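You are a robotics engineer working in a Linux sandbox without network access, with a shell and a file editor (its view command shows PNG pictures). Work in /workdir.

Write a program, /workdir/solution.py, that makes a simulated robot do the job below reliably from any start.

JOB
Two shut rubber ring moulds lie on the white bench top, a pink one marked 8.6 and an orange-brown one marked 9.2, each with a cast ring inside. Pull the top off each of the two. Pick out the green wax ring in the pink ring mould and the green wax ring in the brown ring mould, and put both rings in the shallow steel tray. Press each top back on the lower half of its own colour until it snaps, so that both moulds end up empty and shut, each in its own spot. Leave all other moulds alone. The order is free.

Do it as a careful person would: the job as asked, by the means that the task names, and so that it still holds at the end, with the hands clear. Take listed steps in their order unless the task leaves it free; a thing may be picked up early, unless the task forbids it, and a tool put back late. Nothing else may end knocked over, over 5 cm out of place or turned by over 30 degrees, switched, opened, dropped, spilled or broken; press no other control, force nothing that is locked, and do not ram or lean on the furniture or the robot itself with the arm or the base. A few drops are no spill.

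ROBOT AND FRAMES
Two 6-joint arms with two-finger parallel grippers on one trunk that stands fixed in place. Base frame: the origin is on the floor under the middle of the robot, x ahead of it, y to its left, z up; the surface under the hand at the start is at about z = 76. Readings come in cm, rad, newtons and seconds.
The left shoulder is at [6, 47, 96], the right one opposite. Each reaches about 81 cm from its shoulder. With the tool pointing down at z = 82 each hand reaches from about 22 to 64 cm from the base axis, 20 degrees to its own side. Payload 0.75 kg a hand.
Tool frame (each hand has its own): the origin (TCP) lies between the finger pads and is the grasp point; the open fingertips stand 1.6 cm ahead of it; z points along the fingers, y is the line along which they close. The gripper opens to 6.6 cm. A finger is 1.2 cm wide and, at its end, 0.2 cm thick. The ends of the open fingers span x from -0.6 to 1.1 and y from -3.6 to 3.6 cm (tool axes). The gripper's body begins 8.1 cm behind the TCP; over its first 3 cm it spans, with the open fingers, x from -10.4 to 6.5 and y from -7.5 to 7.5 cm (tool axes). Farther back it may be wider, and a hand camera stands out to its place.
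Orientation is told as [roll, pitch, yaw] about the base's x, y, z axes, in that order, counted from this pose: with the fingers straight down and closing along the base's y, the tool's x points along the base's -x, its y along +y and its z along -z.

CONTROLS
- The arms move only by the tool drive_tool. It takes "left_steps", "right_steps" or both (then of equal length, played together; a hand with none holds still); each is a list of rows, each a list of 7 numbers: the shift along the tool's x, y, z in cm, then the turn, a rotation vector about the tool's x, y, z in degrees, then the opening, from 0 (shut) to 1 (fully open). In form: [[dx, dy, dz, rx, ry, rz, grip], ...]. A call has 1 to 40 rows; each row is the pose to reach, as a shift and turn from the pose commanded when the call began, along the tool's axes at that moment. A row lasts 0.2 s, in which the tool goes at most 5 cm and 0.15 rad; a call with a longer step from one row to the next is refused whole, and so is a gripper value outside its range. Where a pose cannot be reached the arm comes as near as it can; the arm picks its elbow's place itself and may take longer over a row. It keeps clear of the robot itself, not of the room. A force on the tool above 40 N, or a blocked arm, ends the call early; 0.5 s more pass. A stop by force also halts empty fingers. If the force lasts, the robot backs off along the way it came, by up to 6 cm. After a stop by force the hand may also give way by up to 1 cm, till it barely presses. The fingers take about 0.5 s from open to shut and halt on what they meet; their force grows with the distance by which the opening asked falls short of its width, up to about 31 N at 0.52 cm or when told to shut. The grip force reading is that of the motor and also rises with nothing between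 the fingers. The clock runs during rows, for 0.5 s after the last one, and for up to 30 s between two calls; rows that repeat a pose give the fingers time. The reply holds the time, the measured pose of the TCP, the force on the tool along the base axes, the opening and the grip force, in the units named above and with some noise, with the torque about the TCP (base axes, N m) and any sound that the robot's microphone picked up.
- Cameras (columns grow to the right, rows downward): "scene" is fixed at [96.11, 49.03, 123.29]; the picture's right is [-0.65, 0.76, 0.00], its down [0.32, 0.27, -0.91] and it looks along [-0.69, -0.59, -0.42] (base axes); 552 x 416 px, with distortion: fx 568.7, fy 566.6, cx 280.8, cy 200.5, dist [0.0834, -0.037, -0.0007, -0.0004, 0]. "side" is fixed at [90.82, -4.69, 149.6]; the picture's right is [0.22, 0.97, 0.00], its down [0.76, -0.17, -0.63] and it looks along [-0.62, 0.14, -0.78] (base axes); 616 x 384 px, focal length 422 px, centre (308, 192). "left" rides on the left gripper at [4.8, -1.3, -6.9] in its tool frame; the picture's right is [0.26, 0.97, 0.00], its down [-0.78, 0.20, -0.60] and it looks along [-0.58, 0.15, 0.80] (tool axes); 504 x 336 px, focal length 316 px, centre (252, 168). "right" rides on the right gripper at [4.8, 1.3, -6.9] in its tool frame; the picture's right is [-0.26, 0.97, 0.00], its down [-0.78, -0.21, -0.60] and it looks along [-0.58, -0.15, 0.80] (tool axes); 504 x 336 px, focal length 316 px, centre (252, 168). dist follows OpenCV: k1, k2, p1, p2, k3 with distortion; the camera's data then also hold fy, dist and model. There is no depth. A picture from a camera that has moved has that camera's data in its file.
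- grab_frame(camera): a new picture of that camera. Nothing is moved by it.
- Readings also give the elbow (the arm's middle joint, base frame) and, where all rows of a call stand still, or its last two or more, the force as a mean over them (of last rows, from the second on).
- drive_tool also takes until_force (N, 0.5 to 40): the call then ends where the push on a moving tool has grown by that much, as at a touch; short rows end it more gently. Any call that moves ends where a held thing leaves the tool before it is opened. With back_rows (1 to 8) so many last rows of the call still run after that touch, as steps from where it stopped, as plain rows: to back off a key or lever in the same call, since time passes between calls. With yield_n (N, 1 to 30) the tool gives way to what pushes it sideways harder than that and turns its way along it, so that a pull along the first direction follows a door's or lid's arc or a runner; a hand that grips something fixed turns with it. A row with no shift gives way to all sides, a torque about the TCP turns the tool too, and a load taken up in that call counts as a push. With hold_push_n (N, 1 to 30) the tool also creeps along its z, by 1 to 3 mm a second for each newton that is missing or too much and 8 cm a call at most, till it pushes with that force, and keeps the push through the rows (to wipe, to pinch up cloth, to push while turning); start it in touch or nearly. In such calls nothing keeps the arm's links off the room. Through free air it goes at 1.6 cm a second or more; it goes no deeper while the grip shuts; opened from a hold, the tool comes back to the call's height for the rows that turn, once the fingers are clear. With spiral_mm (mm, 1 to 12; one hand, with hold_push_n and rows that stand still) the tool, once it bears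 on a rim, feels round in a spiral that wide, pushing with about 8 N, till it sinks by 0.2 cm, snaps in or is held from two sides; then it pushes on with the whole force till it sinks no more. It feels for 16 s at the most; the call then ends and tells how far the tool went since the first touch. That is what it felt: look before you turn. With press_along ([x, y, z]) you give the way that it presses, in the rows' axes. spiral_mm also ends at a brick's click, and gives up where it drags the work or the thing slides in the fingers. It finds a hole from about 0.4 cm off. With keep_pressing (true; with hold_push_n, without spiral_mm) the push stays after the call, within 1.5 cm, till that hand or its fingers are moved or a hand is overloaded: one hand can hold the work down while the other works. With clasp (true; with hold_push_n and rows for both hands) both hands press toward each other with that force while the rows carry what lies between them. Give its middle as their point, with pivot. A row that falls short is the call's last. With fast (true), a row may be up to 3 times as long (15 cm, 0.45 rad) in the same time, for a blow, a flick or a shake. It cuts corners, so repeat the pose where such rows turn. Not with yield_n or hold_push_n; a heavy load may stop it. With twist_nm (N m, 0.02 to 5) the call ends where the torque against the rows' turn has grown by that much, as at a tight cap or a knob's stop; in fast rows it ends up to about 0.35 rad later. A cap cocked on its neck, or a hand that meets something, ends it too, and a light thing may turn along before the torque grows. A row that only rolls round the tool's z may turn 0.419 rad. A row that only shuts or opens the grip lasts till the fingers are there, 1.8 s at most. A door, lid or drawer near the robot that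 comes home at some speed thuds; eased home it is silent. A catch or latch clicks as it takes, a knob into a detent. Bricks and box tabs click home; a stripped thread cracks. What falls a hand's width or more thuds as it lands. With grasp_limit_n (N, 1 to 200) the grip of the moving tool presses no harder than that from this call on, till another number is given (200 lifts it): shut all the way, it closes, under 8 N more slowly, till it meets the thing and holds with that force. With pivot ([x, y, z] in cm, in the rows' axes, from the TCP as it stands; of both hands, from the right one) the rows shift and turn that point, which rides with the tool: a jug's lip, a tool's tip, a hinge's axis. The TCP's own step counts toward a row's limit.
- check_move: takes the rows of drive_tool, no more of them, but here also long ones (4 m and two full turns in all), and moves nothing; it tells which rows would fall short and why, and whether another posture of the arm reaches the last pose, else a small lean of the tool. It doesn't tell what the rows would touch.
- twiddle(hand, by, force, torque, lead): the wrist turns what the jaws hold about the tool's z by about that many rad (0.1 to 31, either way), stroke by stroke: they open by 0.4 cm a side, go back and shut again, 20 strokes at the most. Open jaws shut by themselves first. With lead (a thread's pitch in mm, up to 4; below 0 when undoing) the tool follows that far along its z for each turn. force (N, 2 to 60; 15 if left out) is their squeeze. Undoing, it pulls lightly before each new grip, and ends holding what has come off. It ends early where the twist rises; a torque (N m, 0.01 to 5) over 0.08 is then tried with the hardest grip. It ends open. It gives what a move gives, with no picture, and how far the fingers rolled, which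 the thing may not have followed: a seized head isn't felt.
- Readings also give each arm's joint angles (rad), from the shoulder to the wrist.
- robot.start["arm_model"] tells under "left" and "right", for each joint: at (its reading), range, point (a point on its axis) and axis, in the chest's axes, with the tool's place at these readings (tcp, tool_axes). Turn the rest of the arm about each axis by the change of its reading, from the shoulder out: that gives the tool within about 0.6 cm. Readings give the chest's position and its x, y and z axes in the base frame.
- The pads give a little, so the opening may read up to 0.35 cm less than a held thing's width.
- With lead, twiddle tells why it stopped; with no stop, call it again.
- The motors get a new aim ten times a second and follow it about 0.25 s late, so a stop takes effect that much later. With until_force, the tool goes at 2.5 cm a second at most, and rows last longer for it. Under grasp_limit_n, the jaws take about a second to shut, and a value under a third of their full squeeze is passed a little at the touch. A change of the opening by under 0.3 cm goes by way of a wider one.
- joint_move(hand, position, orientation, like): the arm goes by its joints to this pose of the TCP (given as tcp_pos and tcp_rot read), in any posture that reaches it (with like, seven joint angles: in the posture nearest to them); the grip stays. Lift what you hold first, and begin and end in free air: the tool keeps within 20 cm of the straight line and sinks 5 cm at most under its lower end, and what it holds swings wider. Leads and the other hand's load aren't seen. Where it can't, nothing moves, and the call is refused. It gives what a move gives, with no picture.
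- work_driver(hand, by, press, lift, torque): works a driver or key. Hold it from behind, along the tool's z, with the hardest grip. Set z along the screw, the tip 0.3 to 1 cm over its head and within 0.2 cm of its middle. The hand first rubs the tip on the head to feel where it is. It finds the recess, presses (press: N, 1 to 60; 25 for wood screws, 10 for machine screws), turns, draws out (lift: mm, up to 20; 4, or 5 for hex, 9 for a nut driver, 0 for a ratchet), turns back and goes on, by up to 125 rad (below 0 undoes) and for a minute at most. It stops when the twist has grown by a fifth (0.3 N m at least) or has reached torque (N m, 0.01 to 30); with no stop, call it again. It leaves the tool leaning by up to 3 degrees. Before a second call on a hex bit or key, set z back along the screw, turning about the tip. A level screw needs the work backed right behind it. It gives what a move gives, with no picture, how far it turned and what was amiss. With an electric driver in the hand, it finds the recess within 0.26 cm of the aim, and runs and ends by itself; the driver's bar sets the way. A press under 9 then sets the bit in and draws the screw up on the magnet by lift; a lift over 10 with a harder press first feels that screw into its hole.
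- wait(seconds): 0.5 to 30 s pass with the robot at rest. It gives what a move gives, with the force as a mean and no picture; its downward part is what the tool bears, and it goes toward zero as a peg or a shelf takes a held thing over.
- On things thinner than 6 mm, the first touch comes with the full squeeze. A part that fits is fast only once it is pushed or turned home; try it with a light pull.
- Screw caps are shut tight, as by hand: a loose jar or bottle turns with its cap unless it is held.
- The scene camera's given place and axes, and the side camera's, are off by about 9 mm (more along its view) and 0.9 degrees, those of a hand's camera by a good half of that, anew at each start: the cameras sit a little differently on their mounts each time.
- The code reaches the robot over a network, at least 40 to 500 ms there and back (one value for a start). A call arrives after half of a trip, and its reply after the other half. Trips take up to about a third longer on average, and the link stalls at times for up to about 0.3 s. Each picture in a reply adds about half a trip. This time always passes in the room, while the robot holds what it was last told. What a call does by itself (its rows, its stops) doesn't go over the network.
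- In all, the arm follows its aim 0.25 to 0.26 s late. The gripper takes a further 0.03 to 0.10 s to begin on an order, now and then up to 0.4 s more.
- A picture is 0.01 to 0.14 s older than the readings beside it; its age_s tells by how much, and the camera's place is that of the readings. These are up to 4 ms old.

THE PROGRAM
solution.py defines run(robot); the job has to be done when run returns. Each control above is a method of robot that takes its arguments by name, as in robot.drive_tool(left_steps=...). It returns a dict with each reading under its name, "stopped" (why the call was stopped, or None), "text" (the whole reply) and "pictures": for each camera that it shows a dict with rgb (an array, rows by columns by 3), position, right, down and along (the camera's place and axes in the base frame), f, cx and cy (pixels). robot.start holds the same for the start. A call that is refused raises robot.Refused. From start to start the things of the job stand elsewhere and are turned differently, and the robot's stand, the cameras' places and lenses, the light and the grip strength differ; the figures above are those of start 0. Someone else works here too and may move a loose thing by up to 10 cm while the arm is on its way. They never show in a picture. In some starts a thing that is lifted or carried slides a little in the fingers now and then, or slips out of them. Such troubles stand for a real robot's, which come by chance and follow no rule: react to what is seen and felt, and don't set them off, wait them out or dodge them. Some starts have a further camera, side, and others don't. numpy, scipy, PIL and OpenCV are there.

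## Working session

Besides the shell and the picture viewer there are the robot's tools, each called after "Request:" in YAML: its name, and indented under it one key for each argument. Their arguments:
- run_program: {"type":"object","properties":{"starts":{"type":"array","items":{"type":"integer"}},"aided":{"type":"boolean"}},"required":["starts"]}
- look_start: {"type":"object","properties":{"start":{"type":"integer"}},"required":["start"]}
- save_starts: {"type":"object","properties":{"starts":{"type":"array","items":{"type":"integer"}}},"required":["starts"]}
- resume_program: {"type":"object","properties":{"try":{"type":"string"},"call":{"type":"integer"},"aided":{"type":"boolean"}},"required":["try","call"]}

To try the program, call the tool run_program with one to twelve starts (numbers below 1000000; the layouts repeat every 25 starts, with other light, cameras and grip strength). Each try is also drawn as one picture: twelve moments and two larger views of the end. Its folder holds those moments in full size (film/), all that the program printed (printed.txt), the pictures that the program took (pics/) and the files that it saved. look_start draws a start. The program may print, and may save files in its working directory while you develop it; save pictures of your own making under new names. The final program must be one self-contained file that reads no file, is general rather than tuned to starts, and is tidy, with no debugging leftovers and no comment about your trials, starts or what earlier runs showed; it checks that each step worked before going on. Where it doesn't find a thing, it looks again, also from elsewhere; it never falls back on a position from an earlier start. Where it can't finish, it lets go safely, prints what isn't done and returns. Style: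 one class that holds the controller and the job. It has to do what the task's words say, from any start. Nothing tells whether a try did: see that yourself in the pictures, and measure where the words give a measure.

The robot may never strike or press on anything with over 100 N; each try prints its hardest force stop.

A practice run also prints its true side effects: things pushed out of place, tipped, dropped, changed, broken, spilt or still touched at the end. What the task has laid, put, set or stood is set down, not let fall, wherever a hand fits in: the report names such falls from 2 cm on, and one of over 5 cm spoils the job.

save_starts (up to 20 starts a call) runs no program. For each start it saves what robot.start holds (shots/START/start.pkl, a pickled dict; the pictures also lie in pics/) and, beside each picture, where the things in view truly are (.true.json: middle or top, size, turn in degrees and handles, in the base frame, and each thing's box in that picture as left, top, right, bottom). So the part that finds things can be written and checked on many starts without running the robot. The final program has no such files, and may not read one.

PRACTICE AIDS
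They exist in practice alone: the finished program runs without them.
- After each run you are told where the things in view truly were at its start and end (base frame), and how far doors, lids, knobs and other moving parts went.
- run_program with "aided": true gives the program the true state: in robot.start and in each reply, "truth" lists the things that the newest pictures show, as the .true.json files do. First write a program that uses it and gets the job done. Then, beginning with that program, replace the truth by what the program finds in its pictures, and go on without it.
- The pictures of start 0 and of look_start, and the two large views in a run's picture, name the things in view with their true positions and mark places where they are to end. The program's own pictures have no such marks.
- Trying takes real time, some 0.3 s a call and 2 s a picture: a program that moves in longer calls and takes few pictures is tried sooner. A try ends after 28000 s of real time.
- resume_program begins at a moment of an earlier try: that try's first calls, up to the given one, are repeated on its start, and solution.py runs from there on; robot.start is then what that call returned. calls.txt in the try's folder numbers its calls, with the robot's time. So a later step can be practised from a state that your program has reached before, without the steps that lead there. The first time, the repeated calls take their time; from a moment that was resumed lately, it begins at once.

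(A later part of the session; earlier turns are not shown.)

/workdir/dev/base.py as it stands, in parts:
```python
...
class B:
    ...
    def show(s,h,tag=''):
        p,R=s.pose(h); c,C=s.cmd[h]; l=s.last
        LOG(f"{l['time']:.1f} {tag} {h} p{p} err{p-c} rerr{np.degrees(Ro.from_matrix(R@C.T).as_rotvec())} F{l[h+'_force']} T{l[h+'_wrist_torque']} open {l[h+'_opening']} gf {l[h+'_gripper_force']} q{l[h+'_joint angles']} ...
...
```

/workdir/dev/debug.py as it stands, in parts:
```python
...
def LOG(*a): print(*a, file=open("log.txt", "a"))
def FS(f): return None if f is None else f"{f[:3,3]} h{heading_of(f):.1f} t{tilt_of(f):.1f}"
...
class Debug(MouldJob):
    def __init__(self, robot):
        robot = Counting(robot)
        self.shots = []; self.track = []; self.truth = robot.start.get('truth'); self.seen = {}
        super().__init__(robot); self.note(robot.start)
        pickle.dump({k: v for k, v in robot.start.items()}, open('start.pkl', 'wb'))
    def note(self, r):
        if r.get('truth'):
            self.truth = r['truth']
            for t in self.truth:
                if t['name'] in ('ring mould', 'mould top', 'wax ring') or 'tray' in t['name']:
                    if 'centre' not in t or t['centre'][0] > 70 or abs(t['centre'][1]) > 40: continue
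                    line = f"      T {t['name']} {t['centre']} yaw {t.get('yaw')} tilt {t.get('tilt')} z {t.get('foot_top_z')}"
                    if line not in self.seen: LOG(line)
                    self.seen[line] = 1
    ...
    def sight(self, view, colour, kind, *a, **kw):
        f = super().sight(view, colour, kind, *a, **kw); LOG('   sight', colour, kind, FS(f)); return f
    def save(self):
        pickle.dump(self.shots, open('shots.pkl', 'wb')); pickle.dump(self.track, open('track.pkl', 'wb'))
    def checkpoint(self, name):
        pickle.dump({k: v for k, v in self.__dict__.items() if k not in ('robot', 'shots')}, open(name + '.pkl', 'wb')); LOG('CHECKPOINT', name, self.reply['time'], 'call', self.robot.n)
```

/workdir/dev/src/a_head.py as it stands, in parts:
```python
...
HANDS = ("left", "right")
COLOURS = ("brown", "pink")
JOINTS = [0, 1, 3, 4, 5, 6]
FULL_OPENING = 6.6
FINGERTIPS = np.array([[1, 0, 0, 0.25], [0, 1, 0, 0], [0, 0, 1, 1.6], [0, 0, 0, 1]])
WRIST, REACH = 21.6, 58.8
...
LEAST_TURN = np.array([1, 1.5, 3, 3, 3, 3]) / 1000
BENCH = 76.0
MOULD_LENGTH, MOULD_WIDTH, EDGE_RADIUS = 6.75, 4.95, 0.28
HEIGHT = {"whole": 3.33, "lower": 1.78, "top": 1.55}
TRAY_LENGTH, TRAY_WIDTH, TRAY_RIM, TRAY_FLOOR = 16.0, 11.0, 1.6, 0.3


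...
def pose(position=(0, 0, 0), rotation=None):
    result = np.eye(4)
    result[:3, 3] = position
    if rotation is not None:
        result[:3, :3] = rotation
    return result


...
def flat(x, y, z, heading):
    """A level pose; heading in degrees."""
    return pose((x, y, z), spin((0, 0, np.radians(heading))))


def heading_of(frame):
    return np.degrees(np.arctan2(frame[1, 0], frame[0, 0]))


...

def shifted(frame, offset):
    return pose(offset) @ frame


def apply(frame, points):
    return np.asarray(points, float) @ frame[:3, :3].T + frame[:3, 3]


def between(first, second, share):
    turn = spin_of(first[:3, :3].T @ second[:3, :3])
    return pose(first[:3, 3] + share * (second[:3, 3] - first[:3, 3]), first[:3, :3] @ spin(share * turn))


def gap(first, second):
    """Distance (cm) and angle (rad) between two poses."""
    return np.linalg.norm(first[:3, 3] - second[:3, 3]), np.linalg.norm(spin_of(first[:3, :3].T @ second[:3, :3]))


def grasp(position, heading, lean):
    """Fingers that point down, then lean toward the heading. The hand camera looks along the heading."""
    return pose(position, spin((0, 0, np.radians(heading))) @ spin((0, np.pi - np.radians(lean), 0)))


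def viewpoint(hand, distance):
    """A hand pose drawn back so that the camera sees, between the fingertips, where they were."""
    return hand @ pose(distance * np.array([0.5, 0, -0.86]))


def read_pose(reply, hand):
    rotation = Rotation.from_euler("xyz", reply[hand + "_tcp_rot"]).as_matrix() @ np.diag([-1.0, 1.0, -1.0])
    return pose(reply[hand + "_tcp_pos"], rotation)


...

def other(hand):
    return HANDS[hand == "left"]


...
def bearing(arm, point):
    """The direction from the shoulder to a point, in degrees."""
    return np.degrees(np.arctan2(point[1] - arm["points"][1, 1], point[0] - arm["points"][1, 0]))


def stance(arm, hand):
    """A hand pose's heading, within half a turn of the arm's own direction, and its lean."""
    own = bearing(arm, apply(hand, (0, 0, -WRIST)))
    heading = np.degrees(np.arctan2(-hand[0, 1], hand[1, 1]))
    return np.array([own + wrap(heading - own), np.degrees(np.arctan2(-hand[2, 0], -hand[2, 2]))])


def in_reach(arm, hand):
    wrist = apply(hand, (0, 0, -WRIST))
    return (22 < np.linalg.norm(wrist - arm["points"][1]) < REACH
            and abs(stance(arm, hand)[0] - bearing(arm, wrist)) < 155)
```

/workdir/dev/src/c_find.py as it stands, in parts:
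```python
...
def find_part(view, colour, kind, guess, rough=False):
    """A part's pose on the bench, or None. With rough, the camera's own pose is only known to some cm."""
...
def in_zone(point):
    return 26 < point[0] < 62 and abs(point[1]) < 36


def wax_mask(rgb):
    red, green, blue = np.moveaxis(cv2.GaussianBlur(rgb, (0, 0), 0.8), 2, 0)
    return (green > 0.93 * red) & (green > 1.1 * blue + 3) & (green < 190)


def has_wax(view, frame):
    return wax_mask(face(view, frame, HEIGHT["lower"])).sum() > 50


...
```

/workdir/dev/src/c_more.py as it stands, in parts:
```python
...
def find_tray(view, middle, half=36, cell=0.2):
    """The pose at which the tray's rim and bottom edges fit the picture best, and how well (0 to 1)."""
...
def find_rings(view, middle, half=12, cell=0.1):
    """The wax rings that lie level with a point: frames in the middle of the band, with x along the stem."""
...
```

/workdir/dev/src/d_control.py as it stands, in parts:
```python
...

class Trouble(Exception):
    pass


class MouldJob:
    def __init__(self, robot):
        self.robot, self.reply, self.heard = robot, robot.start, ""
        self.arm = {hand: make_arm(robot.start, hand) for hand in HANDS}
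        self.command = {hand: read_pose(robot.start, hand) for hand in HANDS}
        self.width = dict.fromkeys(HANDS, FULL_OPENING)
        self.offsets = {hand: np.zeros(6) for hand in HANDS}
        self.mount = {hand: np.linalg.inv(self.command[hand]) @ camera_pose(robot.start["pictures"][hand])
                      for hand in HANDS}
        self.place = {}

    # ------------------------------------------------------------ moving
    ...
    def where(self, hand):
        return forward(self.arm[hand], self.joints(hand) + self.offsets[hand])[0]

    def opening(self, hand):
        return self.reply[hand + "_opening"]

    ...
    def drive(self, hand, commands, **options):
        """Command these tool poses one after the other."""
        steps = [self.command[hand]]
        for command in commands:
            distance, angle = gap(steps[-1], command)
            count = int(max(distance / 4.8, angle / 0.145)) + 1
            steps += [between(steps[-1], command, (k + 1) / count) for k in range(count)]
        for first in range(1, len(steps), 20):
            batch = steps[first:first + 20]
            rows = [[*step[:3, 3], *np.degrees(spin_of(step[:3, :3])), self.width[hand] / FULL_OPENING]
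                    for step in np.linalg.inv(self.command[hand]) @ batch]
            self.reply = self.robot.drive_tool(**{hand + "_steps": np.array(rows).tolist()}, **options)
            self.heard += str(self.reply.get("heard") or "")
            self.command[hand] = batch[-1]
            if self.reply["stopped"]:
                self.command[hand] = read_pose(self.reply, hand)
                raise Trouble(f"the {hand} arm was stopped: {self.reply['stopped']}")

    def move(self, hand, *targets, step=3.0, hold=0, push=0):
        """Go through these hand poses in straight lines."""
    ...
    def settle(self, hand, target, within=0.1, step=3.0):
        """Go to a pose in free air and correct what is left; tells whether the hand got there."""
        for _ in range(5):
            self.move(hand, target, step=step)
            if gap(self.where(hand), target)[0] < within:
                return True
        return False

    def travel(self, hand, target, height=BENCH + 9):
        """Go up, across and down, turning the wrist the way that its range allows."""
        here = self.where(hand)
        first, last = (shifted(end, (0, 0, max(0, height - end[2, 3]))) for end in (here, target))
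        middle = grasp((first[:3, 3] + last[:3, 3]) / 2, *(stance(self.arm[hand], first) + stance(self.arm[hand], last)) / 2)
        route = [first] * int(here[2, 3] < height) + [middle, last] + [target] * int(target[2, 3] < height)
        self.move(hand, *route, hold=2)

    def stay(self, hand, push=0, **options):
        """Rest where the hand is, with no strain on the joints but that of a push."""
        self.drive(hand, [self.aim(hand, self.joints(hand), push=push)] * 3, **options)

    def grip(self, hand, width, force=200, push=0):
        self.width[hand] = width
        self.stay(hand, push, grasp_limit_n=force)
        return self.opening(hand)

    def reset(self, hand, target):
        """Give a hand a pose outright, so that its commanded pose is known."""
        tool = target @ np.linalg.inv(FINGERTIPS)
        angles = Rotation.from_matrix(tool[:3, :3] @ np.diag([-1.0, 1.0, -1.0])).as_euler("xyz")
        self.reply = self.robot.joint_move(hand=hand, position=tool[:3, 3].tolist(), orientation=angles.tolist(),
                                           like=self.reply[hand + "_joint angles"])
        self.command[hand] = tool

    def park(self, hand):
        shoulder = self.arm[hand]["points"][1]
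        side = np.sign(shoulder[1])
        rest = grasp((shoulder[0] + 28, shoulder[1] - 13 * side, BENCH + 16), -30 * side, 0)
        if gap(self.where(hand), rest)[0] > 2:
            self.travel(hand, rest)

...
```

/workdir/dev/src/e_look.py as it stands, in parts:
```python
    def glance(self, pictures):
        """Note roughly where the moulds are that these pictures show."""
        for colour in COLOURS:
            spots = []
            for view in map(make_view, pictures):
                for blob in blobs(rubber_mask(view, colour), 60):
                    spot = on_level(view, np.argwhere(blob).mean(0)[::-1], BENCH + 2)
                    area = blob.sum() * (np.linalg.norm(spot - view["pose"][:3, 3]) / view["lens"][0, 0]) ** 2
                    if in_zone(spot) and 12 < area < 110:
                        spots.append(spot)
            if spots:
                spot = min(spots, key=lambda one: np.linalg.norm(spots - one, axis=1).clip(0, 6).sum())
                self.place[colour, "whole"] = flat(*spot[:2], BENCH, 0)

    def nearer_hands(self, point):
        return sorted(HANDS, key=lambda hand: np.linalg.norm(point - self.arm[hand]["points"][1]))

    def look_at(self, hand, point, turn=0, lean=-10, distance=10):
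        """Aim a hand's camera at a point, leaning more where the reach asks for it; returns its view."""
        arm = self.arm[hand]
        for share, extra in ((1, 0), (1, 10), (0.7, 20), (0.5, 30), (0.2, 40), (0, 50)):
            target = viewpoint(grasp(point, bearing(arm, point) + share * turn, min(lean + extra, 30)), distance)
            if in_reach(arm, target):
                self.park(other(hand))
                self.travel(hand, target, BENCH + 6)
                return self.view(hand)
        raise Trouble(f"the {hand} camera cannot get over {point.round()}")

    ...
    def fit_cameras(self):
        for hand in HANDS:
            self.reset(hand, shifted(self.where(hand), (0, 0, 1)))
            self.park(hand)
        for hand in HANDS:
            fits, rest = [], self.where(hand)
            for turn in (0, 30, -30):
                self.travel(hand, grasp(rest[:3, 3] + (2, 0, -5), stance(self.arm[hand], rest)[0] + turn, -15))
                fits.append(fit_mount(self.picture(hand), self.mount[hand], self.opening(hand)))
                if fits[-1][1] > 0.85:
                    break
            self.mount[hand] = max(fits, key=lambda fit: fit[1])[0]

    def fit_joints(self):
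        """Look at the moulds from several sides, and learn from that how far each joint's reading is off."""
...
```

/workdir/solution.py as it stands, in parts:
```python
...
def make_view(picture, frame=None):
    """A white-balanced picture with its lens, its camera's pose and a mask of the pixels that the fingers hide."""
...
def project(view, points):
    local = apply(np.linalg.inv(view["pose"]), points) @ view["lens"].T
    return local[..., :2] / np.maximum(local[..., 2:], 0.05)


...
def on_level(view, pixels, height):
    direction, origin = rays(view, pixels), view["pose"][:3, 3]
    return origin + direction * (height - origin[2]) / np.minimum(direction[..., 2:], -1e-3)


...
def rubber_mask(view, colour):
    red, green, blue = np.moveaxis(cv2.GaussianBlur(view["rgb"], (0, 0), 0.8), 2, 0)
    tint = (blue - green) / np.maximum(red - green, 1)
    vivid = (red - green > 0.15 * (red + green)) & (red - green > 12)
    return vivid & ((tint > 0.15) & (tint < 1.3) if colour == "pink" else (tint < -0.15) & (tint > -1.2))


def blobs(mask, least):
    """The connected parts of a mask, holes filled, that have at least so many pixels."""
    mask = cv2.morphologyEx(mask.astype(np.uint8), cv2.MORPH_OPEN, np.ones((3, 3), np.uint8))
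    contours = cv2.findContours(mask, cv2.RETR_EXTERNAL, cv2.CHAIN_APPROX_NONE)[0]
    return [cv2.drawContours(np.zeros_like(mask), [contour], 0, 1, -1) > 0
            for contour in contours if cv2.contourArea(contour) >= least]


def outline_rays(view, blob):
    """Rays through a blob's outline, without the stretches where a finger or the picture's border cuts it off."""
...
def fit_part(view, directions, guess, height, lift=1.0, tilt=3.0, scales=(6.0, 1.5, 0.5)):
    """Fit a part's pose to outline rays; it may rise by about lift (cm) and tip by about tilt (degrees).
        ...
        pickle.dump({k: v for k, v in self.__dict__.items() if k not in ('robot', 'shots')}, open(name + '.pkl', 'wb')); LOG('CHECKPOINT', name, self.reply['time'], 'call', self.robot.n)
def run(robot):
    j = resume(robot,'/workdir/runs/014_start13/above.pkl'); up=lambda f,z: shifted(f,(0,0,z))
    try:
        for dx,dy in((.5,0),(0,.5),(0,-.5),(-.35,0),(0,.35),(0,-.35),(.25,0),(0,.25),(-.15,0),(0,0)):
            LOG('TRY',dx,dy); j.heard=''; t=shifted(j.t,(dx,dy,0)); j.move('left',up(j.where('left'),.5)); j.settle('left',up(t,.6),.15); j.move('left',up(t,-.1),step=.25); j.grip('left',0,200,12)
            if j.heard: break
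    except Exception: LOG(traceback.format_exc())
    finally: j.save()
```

View /workdir/view/s.png

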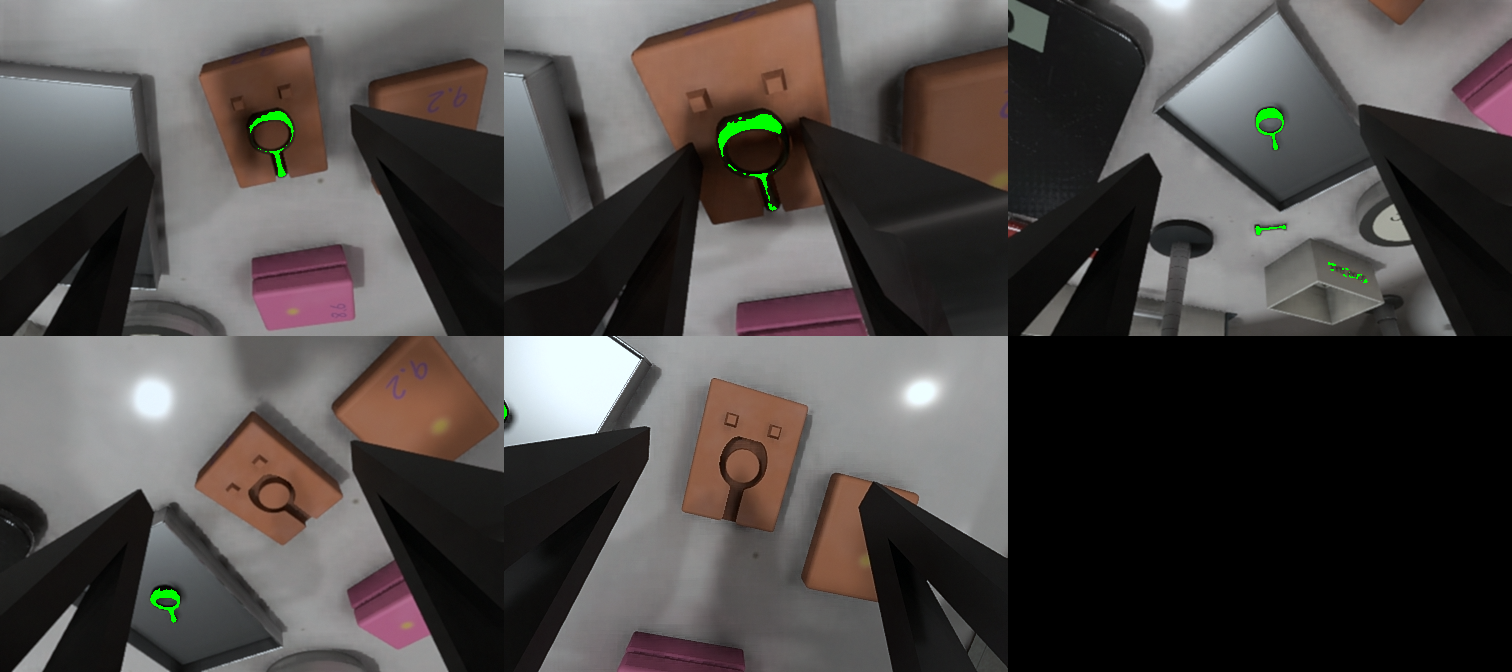

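```bash
cd /workdir; python3 - <<'EOF'
import re
def sub(f,a,b,n=1):
    s=open(f).read(); assert a in s,(f,a); open(f,'w').write(s.replace(a,b) if n==0 else s.replace(a,b,n))
A='dev/src/a_head.py'; D='dev/src/d_control.py'; E='dev/src/e_look.py'; C='dev/src/c_more.py'
sub(A,'''TRAY_LENGTH, TRAY_WIDTH, TRAY_RIM, TRAY_FLOOR = 16.0, 11.0, 1.6, 0.3
''','''TRAY = ("steel", "tray")
TRAY_LENGTH, TRAY_WIDTH, TRAY_RIM, TRAY_FLOOR = 16.0, 11.0, 1.6, 0.3
SIZE = {"tray": np.array([TRAY_LENGTH, TRAY_WIDTH, TRAY_RIM]),
        **{kind: np.array([MOULD_LENGTH, MOULD_WIDTH, height]) for kind, height in HEIGHT.items()}}
SEAT = np.array([[1, 0, 0, 0], [0, 1, 0, 0], [0, 0, 1, HEIGHT["lower"]], [0, 0, 0, 1]])
CAVITY = np.array([[1, 0, 0, 0.2], [0, 1, 0, 0], [0, 0, 1, HEIGHT["lower"]], [0, 0, 0, 1]])
RING_POINTS = np.array([(-1.1, 0, -0.5), (0, 1.15, -0.3), (0, -1.15, -0.3), (1.3, 0, -0.2), (2.9, 0, -0.3)])
''')
sub(A,'''def shifted(frame, offset):
    return pose(offset) @ frame
''','''def shifted(frame, offset):
    return pose(offset) @ frame


def raised(frame, by):
    return shifted(frame, (0, 0, by))


def levelled(frame):
    return flat(*frame[:2, 3], BENCH, heading_of(frame))
''')
sub(A,'''def grasp(position''','''def near(first, second, distance, degrees):
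    return np.all(np.less(gap(first, second), (distance, np.radians(degrees))))


def box_points(kind):
    """Points round the underside of a thing, in its own frame."""
    steps = np.linspace(-0.5, 0.5, 7)
    return np.array([(x, y, 0) for x in steps for y in steps if max(abs(x), abs(y)) == 0.5]) * SIZE[kind]


def box_distance(frame, kind, points):
    local = apply(np.linalg.inv(frame), points) - (0, 0, SIZE[kind][2] / 2)
    return np.linalg.norm(np.maximum(np.abs(local) - SIZE[kind] / 2, 0), axis=-1)


def margin_inside(frame, kind, points):
    """How far all these points lie within a thing's outline, seen from above."""
    return (SIZE[kind] / 2 - np.abs(apply(np.linalg.inv(frame), points)))[..., :2].min()


def hand_points(opening):
    """Points on the outside of the fingers, the camera and the gripper's body (hand frame)."""
    fingers = [(x, side * (opening / 2 + y), -back) for side in (-1, 1) for back in (0, 1, 2, 3, 5)
               for x in (0.5 + 0.205 * back, -0.5 - 0.355 * back) for y in (0, 0.182 + 0.437 * back)]
    body = [(x, y, z) for x, z in ((-10.6, -9.7), (-10.6, -12.7), (6.3, -9.7)) for y in np.linspace(-7.5, 7.5, 7)]
    return np.array(fingers + body + [(6, y, -7.5) for y in (-3, 0, 3)])


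def grasp(position''')
s=open(A).read(); i=s.index('def in_reach')
open(A,'w').write(s[:i]+'''def halfway(arm, first, last):
    """The pose between two hand poses that turns the wrist the way that its range allows."""
    return grasp((first[:3, 3] + last[:3, 3]) / 2, *(stance(arm, first) + stance(arm, last)) / 2)


def stretch(arm, hand):
    return np.linalg.norm(apply(hand, (0, 0, -WRIST)) - arm["points"][1])


def in_reach(arm, hand):
    twist = stance(arm, hand)[0] - bearing(arm, apply(hand, (0, 0, -WRIST)))
    return 22 < stretch(arm, hand) < REACH and abs(twist) < 155
''')
open(C,'a').write('''

def silhouette(view, frame, kind):
    corners = np.array(list(itertools.product((-0.5, 0.5), (-0.5, 0.5), (0, 1)))) * SIZE[kind]
    hull = cv2.convexHull(np.round(project(view, apply(frame, corners))).astype(np.int32))
    return cv2.fillConvexPoly(np.zeros(view["hidden"].shape, np.uint8), hull, 1) > 0
''')
sub(D,'''class Trouble(Exception):
    pass


''','')
sub(D,'Trouble','RuntimeError',0); sub(E,'Trouble','RuntimeError',0)
sub(D,'''        self.place = {}
''','''        self.place, self.home, self.ring = {}, {}, {}
        self.delivered, self.fast = set(), set()
''')
sub(D,'''            if gap(self.where(hand), target)[0] < within:
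                return True
        return False
''','''            if np.linalg.norm((self.where(hand) - target)[:3, 3] * (1, 1, 0.3)) < within:
                break
''')
sub(D,'correct what is left; tells whether the hand got there.','correct what is left.')
sub(D,'''        """Go up, across and down, turning the wrist the way that its range allows."""
        here = self.where(hand)
        first, last = (shifted(end, (0, 0, max(0, height - end[2, 3]))) for end in (here, target))
        middle = grasp((first[:3, 3] + last[:3, 3]) / 2, *(stance(self.arm[hand], first) + stance(self.arm[hand], last)) / 2)
        route = [first] * int(here[2, 3] < height) + [middle, last] + [target] * int(target[2, 3] < height)
        self.move(hand, *route, hold=2)
''','''        """Go up, across and down."""
        first, last = (raised(end, max(0, height - end[2, 3])) for end in (self.where(hand), target))
        self.move(hand, first, halfway(self.arm[hand], first, last), last, target, hold=1)
''')
sub(E,'''                self.park(other(hand))
                self.travel(hand, target, BENCH + 6)''','''                if self.width[other(hand)] == FULL_OPENING:
                    self.park(other(hand))
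                self.travel(hand, target, BENCH + 6)''')
sub(E,'shifted(self.where(hand), (0, 0, 1))','raised(self.where(hand), 1)')
s=open(E).read().rstrip('\n')
open(E,'w').write(s+'''
        self.home = frames

    def take_stock(self, colour):
        """Find out anew where a mould's halves are."""
        known = {kind: frame for (own, kind), frame in self.place.items() if own == colour}
        last = known.get("whole", known.get("lower"))
        middle = np.mean([frame[:3, 3] for frame in known.values()], 0)
        spots = [(middle + (0, y, 2), turn, 20) for y, turn in ((0, 0), (-12, 30), (12, -30))]
        found, visited = {}, []
        while spots:
            spot, turn, distance = spots.pop(0)
            view = self.look_at(self.nearer_hands(spot)[0], spot, turn, -10, distance)
            for kind in HEIGHT:
                frame = find_part(view, colour, kind, known.get(kind, last))
                if frame is not None:
                    found[kind] = frame
            LOG('stock', colour, {k: FS(f) for k, f in found.items()})
            if set(found) in ({"whole"}, {"lower", "top"}):
                return self.note(colour, **found)
            for spot in rubber_spots(view, colour):
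                if all(np.linalg.norm(spot - seen) > 3 for seen in visited):
                    visited.append(spot)
                    spots.insert(0, (spot, 0, 10))
        raise RuntimeError(f"the halves of the {colour} mould are not to be seen")

    def note(self, colour, **parts):
        self.place = {key: frame for key, frame in self.place.items() if key[0] != colour}
        self.place.update({(colour, kind): frame for kind, frame in parts.items()})

    def seek_tray(self, hand):
        """Find the tray from a hand's own side of the bench, where it leaves room for the other hand."""
        side = np.sign(self.arm[hand]["points"][1, 1])
        middle = self.place[TRAY][:3, 3]
        for turn, offset in ((40, 0), (25, 0), (40, -9), (30, 9)):
            frame, score = find_tray(self.look_at(hand, middle + (offset, 0, 0), -side * turn, 15, 33), middle, 24)
            LOG('tray', FS(frame), score)
            if score > 0.5:
                self.place[TRAY] = frame
                return frame
        raise RuntimeError("the tray is not to be seen")

    def level_at(self, point):
        """The height of what a ring would lie on there."""
        return BENCH + max([TRAY_FLOOR if key == TRAY else HEIGHT[key[1]] for key, frame in self.place.items()
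                            if margin_inside(frame, key[1], point) > 0], default=0)

    def sight_ring(self, view, colour):
        """Note where a ring lies, if the picture shows one that is not the other mould's."""
        last, rings = self.ring[colour], []
        for ring, score in find_rings(view, (*last[:2, 3], BENCH + 1.2)):
            pixel = project(view, ring[:3, 3])
            level = self.level_at(ring[:3, 3])
            ring = flat(*on_level(view, pixel, level + 0.3)[:2], level, heading_of(ring))
            LOG('   ring', FS(ring), score)
            if all(gap(ring, self.ring[own])[0] > 1.5 for own in self.delivered - {colour}):
                rings.append(ring)
        ring = min(rings, key=lambda ring: gap(ring, last)[0], default=None)
        if (colour, "lower") in self.place:
            lower = self.sight(view, colour, "lower")
            if lower is not None and has_wax(view, lower) and (ring is None or near(ring, lower @ CAVITY, 0.6, 25)):
                ring = lower @ CAVITY
        if ring is not None:
            self.ring[colour] = ring
        return ring

    def seek_ring(self, colour):
        """Look for a ring where it was last, and note whether it lies in the tray."""
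        spot = self.ring[colour][:3, 3]
        for hand, (turn, distance) in itertools.product(self.nearer_hands(spot), ((0, 10), (45, 16), (-45, 16))):
            ring = self.sight_ring(self.look_at(hand, spot, turn, -15, distance), colour)
            if ring is not None:
                if margin_inside(self.place[TRAY], "tray", apply(ring, RING_POINTS)) > 0:
                    self.delivered.add(colour)
                return
        raise RuntimeError(f"the ring of the {colour} mould is not to be seen")
''')
sub(E,'''            spots = []
            for view in map(make_view, pictures):
                for blob in blobs(rubber_mask(view, colour), 60):
                    spot = on_level(view, np.argwhere(blob).mean(0)[::-1], BENCH + 2)
                    area = blob.sum() * (np.linalg.norm(spot - view["pose"][:3, 3]) / view["lens"][0, 0]) ** 2
                    if in_zone(spot) and 12 < area < 110:
                        spots.append(spot)
''','''            spots = [spot for view in views for spot in rubber_spots(view, colour)]
''')
sub(E,'''        """Note roughly where the moulds are that these pictures show."""
''','''        """Note roughly where these pictures show the tray and the moulds."""
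        views = [make_view(picture) for picture in pictures]
        self.place[TRAY] = max((find_tray(view, (52, 0)) for view in views), key=lambda fit: fit[1])[0]
''')
sub('dev/src/c_find.py','''def wax_mask''','''def rubber_spots(view, colour):
    """The middles of the mould-sized patches of a colour within the arms' reach."""
    spots = []
    for blob in blobs(rubber_mask(view, colour), 60):
        spot = on_level(view, np.argwhere(blob).mean(0)[::-1], BENCH + 2)
        area = blob.sum() * (np.linalg.norm(spot - view["pose"][:3, 3]) / view["lens"][0, 0]) ** 2
        if in_zone(spot) and 12 < area < 110:
            spots.append(spot)
    return spots


def wax_mask''')
open('dev/src/f_job.py','w').write('''
    # ------------------------------------------------------------ planning

    def room(self, points, *ignored):
        """The least distance from these points to the tray and the mould parts."""
        return min(box_distance(frame, key[1], points).min() for key, frame in self.place.items() if key not in ignored)

    def effort(self, hand, target, *ignored, width=FULL_OPENING):
        """How awkward a hand pose is: infinite if it is out of reach or touches something."""
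        arm = self.arm[hand]
        if not all(in_reach(arm, one) for one in (target, raised(target, 3), raised(viewpoint(target, 5.5), 1))):
            return np.inf
        room = self.room(apply(target, hand_points(width)), *ignored)
        return max(0, stretch(arm, target) - 53) + 8 * max(0, 1 - room) if room > 0.1 else np.inf

    def crowding(self, frame, *ignored):
        """How bad a spot is for a mould part: it should be on the bench's near, bare strip and clear of other things."""
        points = apply(frame, box_points("top"))
        room = self.room(points, *ignored)
        if room < 1.5 or points[:, 0].min() < BENCH_EDGE + 1:
            return np.inf
        farthest = max(home[0, 3] for home in self.home.values())
        return 3 * max(0, 3.2 - room) + 1.5 * max(0, frame[0, 3] - farthest)

    def choose_grip(self, key, *targets, ignored=()):
        """The hand and its pose on a part with which it can take the part to these poses."""
        options = []
        for hand, end, lean, along in itertools.product(HANDS, (0, 180), (-26, -10, 10, 25), (0.2, -1.6, 1.8)):
            hold = flat(0, 0, 0, end) @ grasp((along, 0, 0.72), 0, lean)
            effort = max(self.effort(hand, frame @ hold, key, *ignored) for frame in (self.place[key], *targets))
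            options.append((effort + (lean + 26) / 8 + 3 * abs(along), hand, hold))
        return cheapest(options, f"no hand can move the {key[0]} mould's {key[1]} part")

    def choose_split(self, colour):
        """Where a mould is best opened, which hand holds it there and from which end."""
        key = colour, "whole"
        now, options = self.place[key], []
        for x, y, turn in itertools.product((0, -3, -6), (0, -3, 3, -7, 7), range(-90, 91, 15)):
            frame = flat(now[0, 3] + x, now[1, 3] + y, BENCH, heading_of(now) + turn)
            cost = 12 + np.hypot(x, y) / 3 + abs(turn) / 30 + self.crowding(frame, key) if x or y or turn else 0
            for holder, end in itertools.product(HANDS if cost < np.inf else (), (0, 180)):
                holds = [flat(0, 0, 0, end) @ hold for hold in (grasp((-2, 0, 0.75), 0, 42), grasp((0.2, 0, 2.5), 0, -26))]
                effort = sum(self.effort(hand, frame @ hold, key) for hand, hold in zip((holder, other(holder)), holds))
                options.append((cost + effort, frame, holder, holds))
        return cheapest(options, f"there is no room to open the {colour} mould")

    def choose_spot(self, hand, colour, hold):
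        """A free spot for a top beside its lower half, away from the end where the other hand holds that."""
        key, options = (colour, "top"), []
        now = levelled(self.place[key])
        ahead = stance(self.arm[hand], now @ hold)[0]
        for direction, distance in itertools.product(range(-180, 180, 15), (8.5, 10, 12)):
            middle = apply(flat(*self.place[colour, "lower"][:2, 3], BENCH, ahead + direction), (distance, 0, 0))
            frame = flat(*middle, heading_of(now))
            cost = self.crowding(frame, key) + self.effort(hand, frame @ hold, key) + gap(frame, now)[0] / 2
            if abs(direction) <= 75 or self.width[other(hand)] == FULL_OPENING:
                options.append((cost, frame))
        return cheapest(options, f"there is no free spot for the {colour} top")[0]

    def choose_ring_grip(self, colour):
        options = []
        under = [key for key, frame in self.place.items() if margin_inside(frame, key[1], self.ring[colour][:3, 3]) > 0]
        for hand, end, turn, lean in itertools.product(HANDS, (0, 180), (0, -35, 35), (0, -15, 15, 30)):
            hold = grasp((0, 0, 0), end + turn, lean)
            effort = self.effort(hand, self.ring[colour] @ hold, *under, width=RING_OPENING)
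            options.append((effort + abs(lean) / 1.5 + abs(turn) / 4 + end / 60, hand, hold))
        return cheapest(options, f"no hand can get at the ring of the {colour} mould")

    def choose_drop(self, hand, load):
        """The hand pose that lays a ring, given by points in the hand's frame, on a free part of the tray's floor."""
        tray, arm, options = self.place[TRAY], self.arm[hand], []
        taken = [point for colour in self.delivered for point in apply(self.ring[colour], RING_POINTS)]
        fingers = hand_points(RING_OPENING)
        outline = np.r_[load, fingers[fingers[:, 2] > -1.5]]
        for x, y, turn, lean in itertools.product(range(-5, 6), (-2, -1, 0, 1, 2), (0, -30, 30), range(0, 41, 10)):
            spot = apply(tray, (x, y, TRAY_FLOOR))
            target = grasp(spot, bearing(arm, spot) + turn, lean)
            target = raised(target, spot[2] - apply(target, load)[:, 2].min())
            points = apply(target, outline)
            margin = margin_inside(tray, "tray", points)
            if margin > 1.5 and in_reach(arm, target):
                spacing = min([np.linalg.norm(points - point, axis=1).min() for point in taken], default=2)
                cost = self.effort(hand, target, TRAY, width=RING_OPENING) / 3 + lean / 10 - 0.2 * abs(x)
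                options.append((cost + 4 * max(0, 3 - margin) + 6 * max(0, 2 - spacing), target))
        return cheapest(options, f"the {hand} hand cannot reach into the tray")[0]

    # ------------------------------------------------------------ handling

    def approach(self, hand, key, hold):
        """Look at a part from just behind a grip on it; returns the hand's pose for that grip."""
        expected = self.place[key]
        self.travel(hand, raised(viewpoint(expected @ hold, 5.5), 1), BENCH + 5)
        if self.sight(self.view(hand), *key) is None or not near(expected, self.place[key], 1.5, 15):
            raise RuntimeError(f"the {key[0]} mould's {key[1]} part is not seen where it was")
        return self.place[key] @ hold

    def clamp(self, hand, target, entry):
        self.settle(hand, entry, 0.25)
        self.settle(hand, target, 0.2, step=1)
        if abs(self.grip(hand, 0) - MOULD_WIDTH) > 0.3:
            raise RuntimeError(f"the {hand} hand has missed the mould")

    def carry(self, hand, target, load, *ignored):
        """Take a load, given by points in the hand's frame, over a pose, as low as the things on the way allow."""
        here, points = self.where(hand), np.r_[load, hand_points(self.opening(hand))]
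        for height in np.arange(max(here[2, 3], target[2, 3] + 0.7), BENCH + 7, 0.2):
            first, last = (raised(end, height - end[2, 3]) for end in (here, target))
            middle = halfway(self.arm[hand], first, last)
            swept = np.concatenate([apply(between(*leg, share), points) for leg in ((first, middle), (middle, last))
                                    for share in np.linspace(0, 1, 10)])
            if self.room(swept, *ignored) > 0.9:
                break
        self.move(hand, first, step=0.6)
        self.move(hand, middle, last, step=2)

    def release(self, hand, width=FULL_OPENING):
        self.stay(hand)
        self.grip(hand, width)
        self.move(hand, raised(self.where(hand), 4), step=2)
        if width < FULL_OPENING:
            self.grip(hand, FULL_OPENING)

    def set_down(self, hand, key, frame, hold):
        self.carry(hand, frame @ hold, apply(np.linalg.inv(hold), box_points(key[1])), key)
        self.move(hand, raised(frame @ hold, -0.15), step=0.6)
        self.place[key] = frame
        self.release(hand)

    def held_top(self, hand, colour, hold):
        """The hand's pose on the top that it holds, as its camera shows it."""
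        view, guess = self.view(hand), self.where(hand) @ np.linalg.inv(hold)
        area = silhouette(view, guess, "top")
        for blob in blobs(rubber_mask(view, colour), 5000):
            if blob[area].mean() > 0.6:
                frame, misfit = fit_part(view, outline_rays(view, blob), guess, HEIGHT["top"], 0.3, 2)
                LOG('   inhand', FS(guess), FS(frame), np.mean(np.abs(misfit) < 1.5))
                if np.mean(np.abs(misfit) < 1.5) > 0.7:
                    return np.linalg.inv(frame) @ self.where(hand)
        return None

    def lower_in_view(self, hand, colour, hold):
        """The share of a lower half's place, as seen past the top in the hand, that has the mould's colour."""
        view = self.view(hand)
        held = silhouette(view, self.where(hand) @ np.linalg.inv(SEAT @ hold), "whole")
        area = silhouette(view, self.place[colour, "lower"], "lower") & ~held & ~view["hidden"]
        share = rubber_mask(view, colour)[area].sum() / max(area.sum(), 1)
        LOG('   lower in view', area.sum(), share)
        return share

    def let_go(self, hand):
        """Set down what a hand holds, open it and draw it back."""
        target = self.where(hand)
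        while (self.width[hand] == 0 and self.opening(hand) > 0.5 and target[2, 3] > BENCH + 0.7
               and self.where(hand)[2, 3] < target[2, 3] + 0.35):
            target = raised(target, -0.4)
            self.move(hand, target)
        if self.width[hand] < FULL_OPENING:
            self.grip(hand, min(max(self.opening(hand) + 1.7, RING_OPENING), FULL_OPENING))
        if target[2, 3] < BENCH + 5:
            self.move(hand, self.where(hand) @ pose((0, 0, -4)), step=1.5)
        if self.width[hand] < FULL_OPENING:
            self.grip(hand, FULL_OPENING)
        if hand in self.stopped:
            self.reset(hand, raised(self.where(hand), 1))
        self.park(hand)

    # ------------------------------------------------------------ the job

    def split(self, colour):
        """Hold a mould's lower half down, pull the top off and lay it aside; first move the mould if the reach asks."""
        key = colour, "whole"
        frame, holder, (lower_hold, top_hold) = self.choose_split(colour)
        if not near(frame, self.place[key], 1, 5):
            hand, hold = self.choose_grip(key, frame)
            self.park(other(hand))
            target = self.approach(hand, key, hold)
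            self.clamp(hand, target, raised(target, 3))
            return self.set_down(hand, key, frame, hold)
        puller = other(holder)
        self.park(puller)
        target = self.approach(holder, key, lower_hold)
        self.clamp(holder, target, target @ pose((0, 0, -3)))
        self.stay(holder, push=12)
        target = self.approach(puller, key, top_hold)
        self.clamp(puller, target, raised(target, 1.5))
        target = self.where(puller)
        apart = target[2, 3] - self.where(holder)[2, 3]
        for pull in range(0, 21, 4):
            self.move(puller, raised(target, 1.2), step=0.4, hold=2, push=-pull)
            if self.where(puller)[2, 3] - self.where(holder)[2, 3] > apart + 0.9:
                break
        else:
            raise RuntimeError(f"the {colour} top has not come off")
        lower, hold = levelled(self.place[key]), np.linalg.inv(SEAT) @ top_hold
        self.note(colour, lower=lower, top=lower @ SEAT)
        self.ring[colour] = lower @ CAVITY
        away = (lower @ top_hold)[:2, 3] - (lower @ lower_hold)[:2, 3]
        self.move(puller, shifted(target, (*1.15 * away, 1.4)), step=1)
        self.set_down(puller, (colour, "top"), self.choose_spot(puller, colour, hold), hold)
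        self.park(puller)
        self.stay(holder)
        self.grip(holder, FULL_OPENING)
        self.move(holder, self.where(holder) @ pose((0, 0, -4)))

    def move_ring(self, colour):
        """Pick a ring up and lay it in the tray, while the other hand's camera watches the tray."""
        hand, hold = self.choose_ring_grip(colour)
        self.seek_tray(other(hand))
        expected = self.ring[colour]
        self.travel(hand, raised(viewpoint(expected @ hold, 5.5), 1), BENCH + 5)
        if self.sight_ring(self.view(hand), colour) is None or not near(expected, self.ring[colour], 1.5, 25):
            raise RuntimeError(f"the ring of the {colour} mould is not seen where it was")
        target, load = self.ring[colour] @ hold, apply(np.linalg.inv(hold), RING_POINTS)
        drop = self.choose_drop(hand, load)
        self.grip(hand, RING_OPENING)
        self.settle(hand, raised(target, 1), 0.12)
        self.move(hand, raised(target, -0.1), step=0.3)
        if not 1.6 < self.grip(hand, 0, force=15, push=8) < 2.9:
            raise RuntimeError(f"the fingers have missed the ring of the {colour} mould")
        try:
            self.move(hand, raised(self.where(hand), 0.8), step=0.3)
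            for _ in range(3):
                self.carry(hand, drop, load)
                tray = self.place[TRAY]
                if margin_inside(self.seek_tray(other(hand)), "tray", apply(tray, box_points("tray"))) > -1.2:
                    break
                drop = self.choose_drop(hand, load)
            self.move(hand, raised(drop, 0.6), step=0.6)
            self.move(hand, raised(drop, -0.15), step=0.3)
        finally:
            self.ring[colour] = levelled(self.where(hand) @ np.linalg.inv(hold))
        self.release(hand, RING_OPENING)
        self.park(other(hand))
        self.seek_ring(colour)

    def shut(self, colour):
        """Take a top back to its lower half and press it on."""
        lower, top = (colour, "lower"), (colour, "top")
        hand, hold = self.choose_grip(top, self.place[lower] @ SEAT)
        self.park(other(hand))
        self.approach(hand, lower, SEAT @ hold)
        target = self.approach(hand, top, hold)
        self.clamp(hand, target, raised(target, 1.5))
        seat = self.place[lower] @ SEAT
        side = np.sign((np.linalg.inv(seat) @ target)[1, 3])
        self.carry(hand, seat @ pose((0, 3 * side, 0.4)) @ hold, apply(np.linalg.inv(hold), box_points("top")), top)
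        seen = None
        if self.lower_in_view(hand, colour, hold) > 0.75:
            self.move(hand, raised(seat @ hold, 1), step=1.5, hold=1)
            seen = self.held_top(hand, colour, hold)
        if seen is None:
            self.set_down(hand, top, levelled(self.place[top]), hold)
            raise RuntimeError(f"the {colour} lower half is not seen under its top")
        self.settle(hand, raised(seat @ seen, 0.55), 0.07)
        for height in (0.35, 0.15, -0.05):
            self.move(hand, raised(seat @ seen, height))
        self.press(hand, colour, seen, side)

    def secure(self, colour):
        """Press on a top that already lies on its lower half."""
        key = colour, "whole"
        hand, hold = self.choose_grip(key, self.home[colour])
        self.park(other(hand))
        target = self.approach(hand, key, SEAT @ hold)
        self.clamp(hand, target, raised(target, 1.5))
        self.note(colour, lower=self.place[key], top=self.place[key] @ SEAT)
        self.press(hand, colour, hold, 1)

    def press(self, hand, colour, hold, side):
        """Press a held top until it snaps and lift it: if the lower half comes along, set the mould in its spot."""
        self.heard = ""
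        self.fast.discard(colour)
        for push in (6, 10, 14, 18):
            self.stay(hand, push)
            if "snap" in self.heard:
                break
        seat = self.where(hand) @ np.linalg.inv(hold)
        self.move(hand, raised(seat @ hold, 1.1), step=0.4)
        self.move(hand, raised(seat @ pose((0, 2.5 * side, 0)) @ hold, 1.1), step=1.5, hold=1)
        if self.lower_in_view(hand, colour, hold) > 0.25:
            self.place[colour, "top"] = self.where(hand) @ np.linalg.inv(hold)
            self.set_down(hand, (colour, "top"), self.choose_spot(hand, colour, hold), hold)
            raise RuntimeError(f"the {colour} top has not snapped on")
        key, spot = (colour, "whole"), self.home[colour]
        self.note(colour, whole=levelled(seat))
        if self.effort(hand, spot @ SEAT @ hold, key) == np.inf:
            spot = self.place[key]
        self.heard = ""
        self.set_down(hand, key, spot, SEAT @ hold)
        if "pop" not in self.heard:
            self.fast.add(colour)
        self.approach(hand, key, SEAT @ hold)

    def next_step(self, colour):
        if (colour, "whole") not in self.place:
            return self.shut if colour in self.delivered else self.move_ring
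        if colour not in self.delivered:
            return self.split
        if colour not in self.fast or not near(self.place[colour, "whole"], self.home[colour], 1.5, 10):
            return self.secure
        return None

    def attempt(self, action, *arguments, tries=1):
        for _ in range(tries):
            try:
                action(*arguments)
                return True
            except (RuntimeError, self.robot.Refused) as trouble:
                print(trouble)
                LOG('TROUBLE', action.__name__, trouble)
        return False

    def clear_hands(self):
        for hand in sorted(HANDS, key=lambda hand: -self.where(hand)[2, 3]):
            self.attempt(self.let_go, hand, tries=3)

    def prepare(self):
        self.glance(self.robot.start["pictures"].values())
        self.fit_cameras()
        self.fit_joints()

    def work(self):
        if self.attempt(self.prepare, tries=3):
            for colour in COLOURS:
                for _ in range(12):
                    step = self.next_step(colour)
                    if step is None:
                        break
                    LOG('STEP', colour, step.__name__); self.checkpoint(f"c{self.robot.n}")
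                    if not self.attempt(step, colour):
                        self.clear_hands()
                        if not self.attempt(self.take_stock, colour):
                            break
                        if step == self.move_ring:
                            self.attempt(self.seek_ring, colour)
        self.clear_hands()
        for colour in COLOURS:
            if colour not in self.delivered:
                print(f"Not done: the ring of the {colour} mould is not in the tray.")
            elif self.next_step(colour):
                print(f"Not done: the {colour} mould is not shut and in its spot.")
''')
sub(A,'BENCH = 76.0','BENCH, BENCH_EDGE = 76.0, 27.0')
sub(A,'FULL_OPENING = 6.6','FULL_OPENING, RING_OPENING = 6.6, 3.4')
sub(A,'def other(hand):','''def cheapest(options, complaint):
    """What follows the lowest finite cost in a list of (cost, ...) tuples."""
    cost, *choice = min(options, key=lambda option: option[0], default=(np.inf,))
    if cost == np.inf:
        raise RuntimeError(complaint)
    return choice


def other(hand):''')
sub(D,'self.delivered, self.fast = set(), set()','self.delivered, self.fast, self.stopped = set(), set(), set()')
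sub(D,'''                self.command[hand] = read_pose(self.reply, hand)
''','''                self.command[hand] = read_pose(self.reply, hand)
                self.stopped.add(hand)
''')
sub(D,'''        self.command[hand] = tool
''','''        self.command[hand] = tool
        self.stopped.discard(hand)
''')
s=open('dev/debug.py').read().replace('self.note(','self.truths(').replace('def note(','def truths(')
open('dev/debug.py','w').write(s)
open('dev/main.py','w').write('''
def run(robot):
    j = Debug(robot)
    try: j.work()
    except Exception: LOG(traceback.format_exc()); print(traceback.format_exc()[-400:])
    finally: j.save()
''')
EOF
cat dev/src/*.py dev/debug.py dev/main.py > solution.py; python3 -m pyflakes solution.py 2>/dev/null | head; python3 -c "import solution"
cat > dev/t10.py <<'EOF'
from lib import *
import time
for s in (0,3,6,14,21):
    st,T=load(s)
    class R: start=st
    j=MouldJob(R)
    for t in T:
        if 'centre' not in t: continue
        c=t['centre']
        if 'tray' in t['name']: j.place[TRAY]=flat(c[0],c[1],76,t['yaw']+(0 if t['size'][0]>t['size'][1] else 90))
    M=sorted([t for t in T if t['name']=='ring mould' and 'centre' in t and in_zone(t['centre'])],key=lambda t:t['centre'][1])
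    for col,t,h in zip(COLOURS,M,(90,0)): j.home[col]=j.place[col,'whole']=flat(*t['centre'][:2],76,h)
    for col in COLOURS:
        t=time.process_time(); f,holder,holds=j.choose_split(col); print(s,col,FS(f),holder,stance(j.arm[holder],f@holds[0]),[round(stretch(j.arm[h],f@g),1) for h,g in zip((holder,other(holder)),holds)],round(time.process_time()-t,1))
        if not near(f,j.place[col,'whole'],1,5):
            h,g=j.choose_grip((col,'whole'),f); print('  shift',h,stance(j.arm[h],f@g)); j.place[col,'whole']=f; print('  again',FS(j.choose_split(col)[0]))
        j.note(col,lower=f,top=f@SEAT); j.ring[col]=f@CAVITY; j.width[holder]=0; sp=j.choose_spot(other(holder),col,np.linalg.inv(SEAT)@holds[1]); j.width[holder]=6.6; j.place[col,'top']=sp
        h,g=j.choose_ring_grip(col); load_=apply(np.linalg.inv(g),RING_POINTS); d=j.choose_drop(h,load_)
        print('  spot',FS(sp),'ring',h,stance(j.arm[h],j.ring[col]@g),round(stretch(j.arm[h],j.ring[col]@g),1),'drop',d[:3,3],stance(j.arm[h],d),apply(np.linalg.inv(j.place[TRAY]),d[:3,3]),round(stretch(j.arm[h],d),1))
        j.ring[col]=levelled(d@np.linalg.inv(g)); j.delivered.add(col)
        h,g=j.choose_grip((col,'top'),f@SEAT); print('  shut',h,stance(j.arm[h],f@g),j.effort(h,j.home[col]@SEAT@g,(col,'lower'),(col,'top')),round(time.process_time()-t,1))
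        j.note(col,whole=j.home[col])
EOF
cd dev; python3 t10.py
```

```text
0 brown [40.  0. 76.] h90.0 t0.0 right [90. 42.] [np.float64(45.8), np.float64(50.5)] 0.2
  spot [31.79  2.2  76.  ] h90.0 t0.0 ring right [90.  0.] 58.3 drop [54.71  0.01 77.39] [43.98 40.  ] [2.   0.   1.39] 53.9
  shut left [ 90. -26.] 0 0.3
0 pink [37. 11. 76.] h30.0 t0.0 right [30. 42.] [np.float64(52.6), np.float64(50.3)] 0.2
  shift left [-150.  -26.]
  again [37. 11. 76.] h30.0 t0.0
  spot [34.8  19.21 76.  ] h30.0 t0.0 ring left [30.  0.] 47.7 drop [58.69 -0.41 77.39] [-41.98  40.  ] [-2.    0.    1.39] 57.0
  shut left [ 30. -26.] 1.777190722720519 0.4
3 brown [40.  0. 76.] h90.0 t0.0 right [90. 42.] [np.float64(45.8), np.float64(50.5)] 0.2
  spot [31.79  2.2  76.  ] h90.0 t0.0 ring right [90.  0.] 58.3 drop [54.62 -0.28 77.28] [43.86 30.  ] [2.   0.   1.28] 56.6
  shut left [ 90. -26.] 0 0.3
3 pink [37. 11. 76.] h30.0 t0.0 right [30. 42.] [np.float64(52.6), np.float64(50.3)] 0.2
  shift left [-150.  -26.]
  again [37. 11. 76.] h30.0 t0.0
  spot [34.8  19.21 76.  ] h30.0 t0.0 ring left [30.  0.] 47.7 drop [55.18  3.68 77.28] [-41.38  30.  ] [-2.    0.    1.28] 54.7
  shut left [ 30. -26.] 1.7688667776674478 0.4
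6 brown [40. -5. 76.] h90.0 t0.0 right [90. 42.] [np.float64(42.6), np.float64(54.3)] 0.2
  spot [31.79 -2.8  76.  ] h90.0 t0.0 ring right [90.  0.] 54.3 drop [52.34 -5.19 77.15] [72.07 20.  ] [-3.   -0.    1.15] 56.2
  shut right [-90. -26.] 0 0.3
6 pink [40.  9. 76.] h0.0 t0.0 right [ 0. 42.] [np.float64(58.8), np.float64(57.9)] 0.2
  spot [42.2  17.21 76.  ] h0.0 t0.0 ring left [-0.  0.] 51.2 drop [52.77 -0.21 77.28] [-45.26  30.  ] [2.   0.   1.28] 55.6
  shut left [-180.  -26.] 0 0.3
14 brown [45. -5. 76.] h90.0 t0.0 right [90. 42.] [np.float64(46.7), np.float64(57.6)] 0.2
  spot [36.79 -2.8  76.  ] h90.0 t0.0 ring right [90.  0.] 57.6 drop [55.8  -2.8  77.28] [41.59 30.  ] [-2.    0.    1.28] 55.8
  shut right [-90. -26.] 0 0.3
14 pink [42.  9. 76.] h45.0 t0.0 right [45. 42.] [np.float64(50.7), np.float64(53.0)] 0.2
  shift left [-135.  -26.]
  again [42.  9. 76.] h45.0 t0.0
  spot [37.75 16.36 76.  ] h45.0 t0.0 ring left [45.  0.] 52.4 drop [55.8   1.2  77.39] [-42.61  40.  ] [2.   0.   1.39] 53.8
  shut left [ 45. -26.] inf 0.5
21 brown [40. -5. 76.] h90.0 t0.0 right [90. 42.] [np.float64(42.7), np.float64(54.3)] 0.2
  spot [31.79 -2.8  76.  ] h90.0 t0.0 ring right [90.  0.] 54.3 drop [50.95 -4.2  77.15] [73.58 20.  ] [-3.    0.    1.15] 55.8
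  shut right [-90. -26.] 0 0.3
21 pink [40.  9. 76.] h0.0 t0.0 right [ 0. 42.] [np.float64(58.8), np.float64(57.9)] 0.2
  spot [42.2  17.21 76.  ] h0.0 t0.0 ring left [-0.  0.] 51.2 drop [50.87  0.8  77.28] [-45.84  30.  ] [2.   0.   1.28] 53.6
  shut left [-180.  -26.] 0 0.3
```

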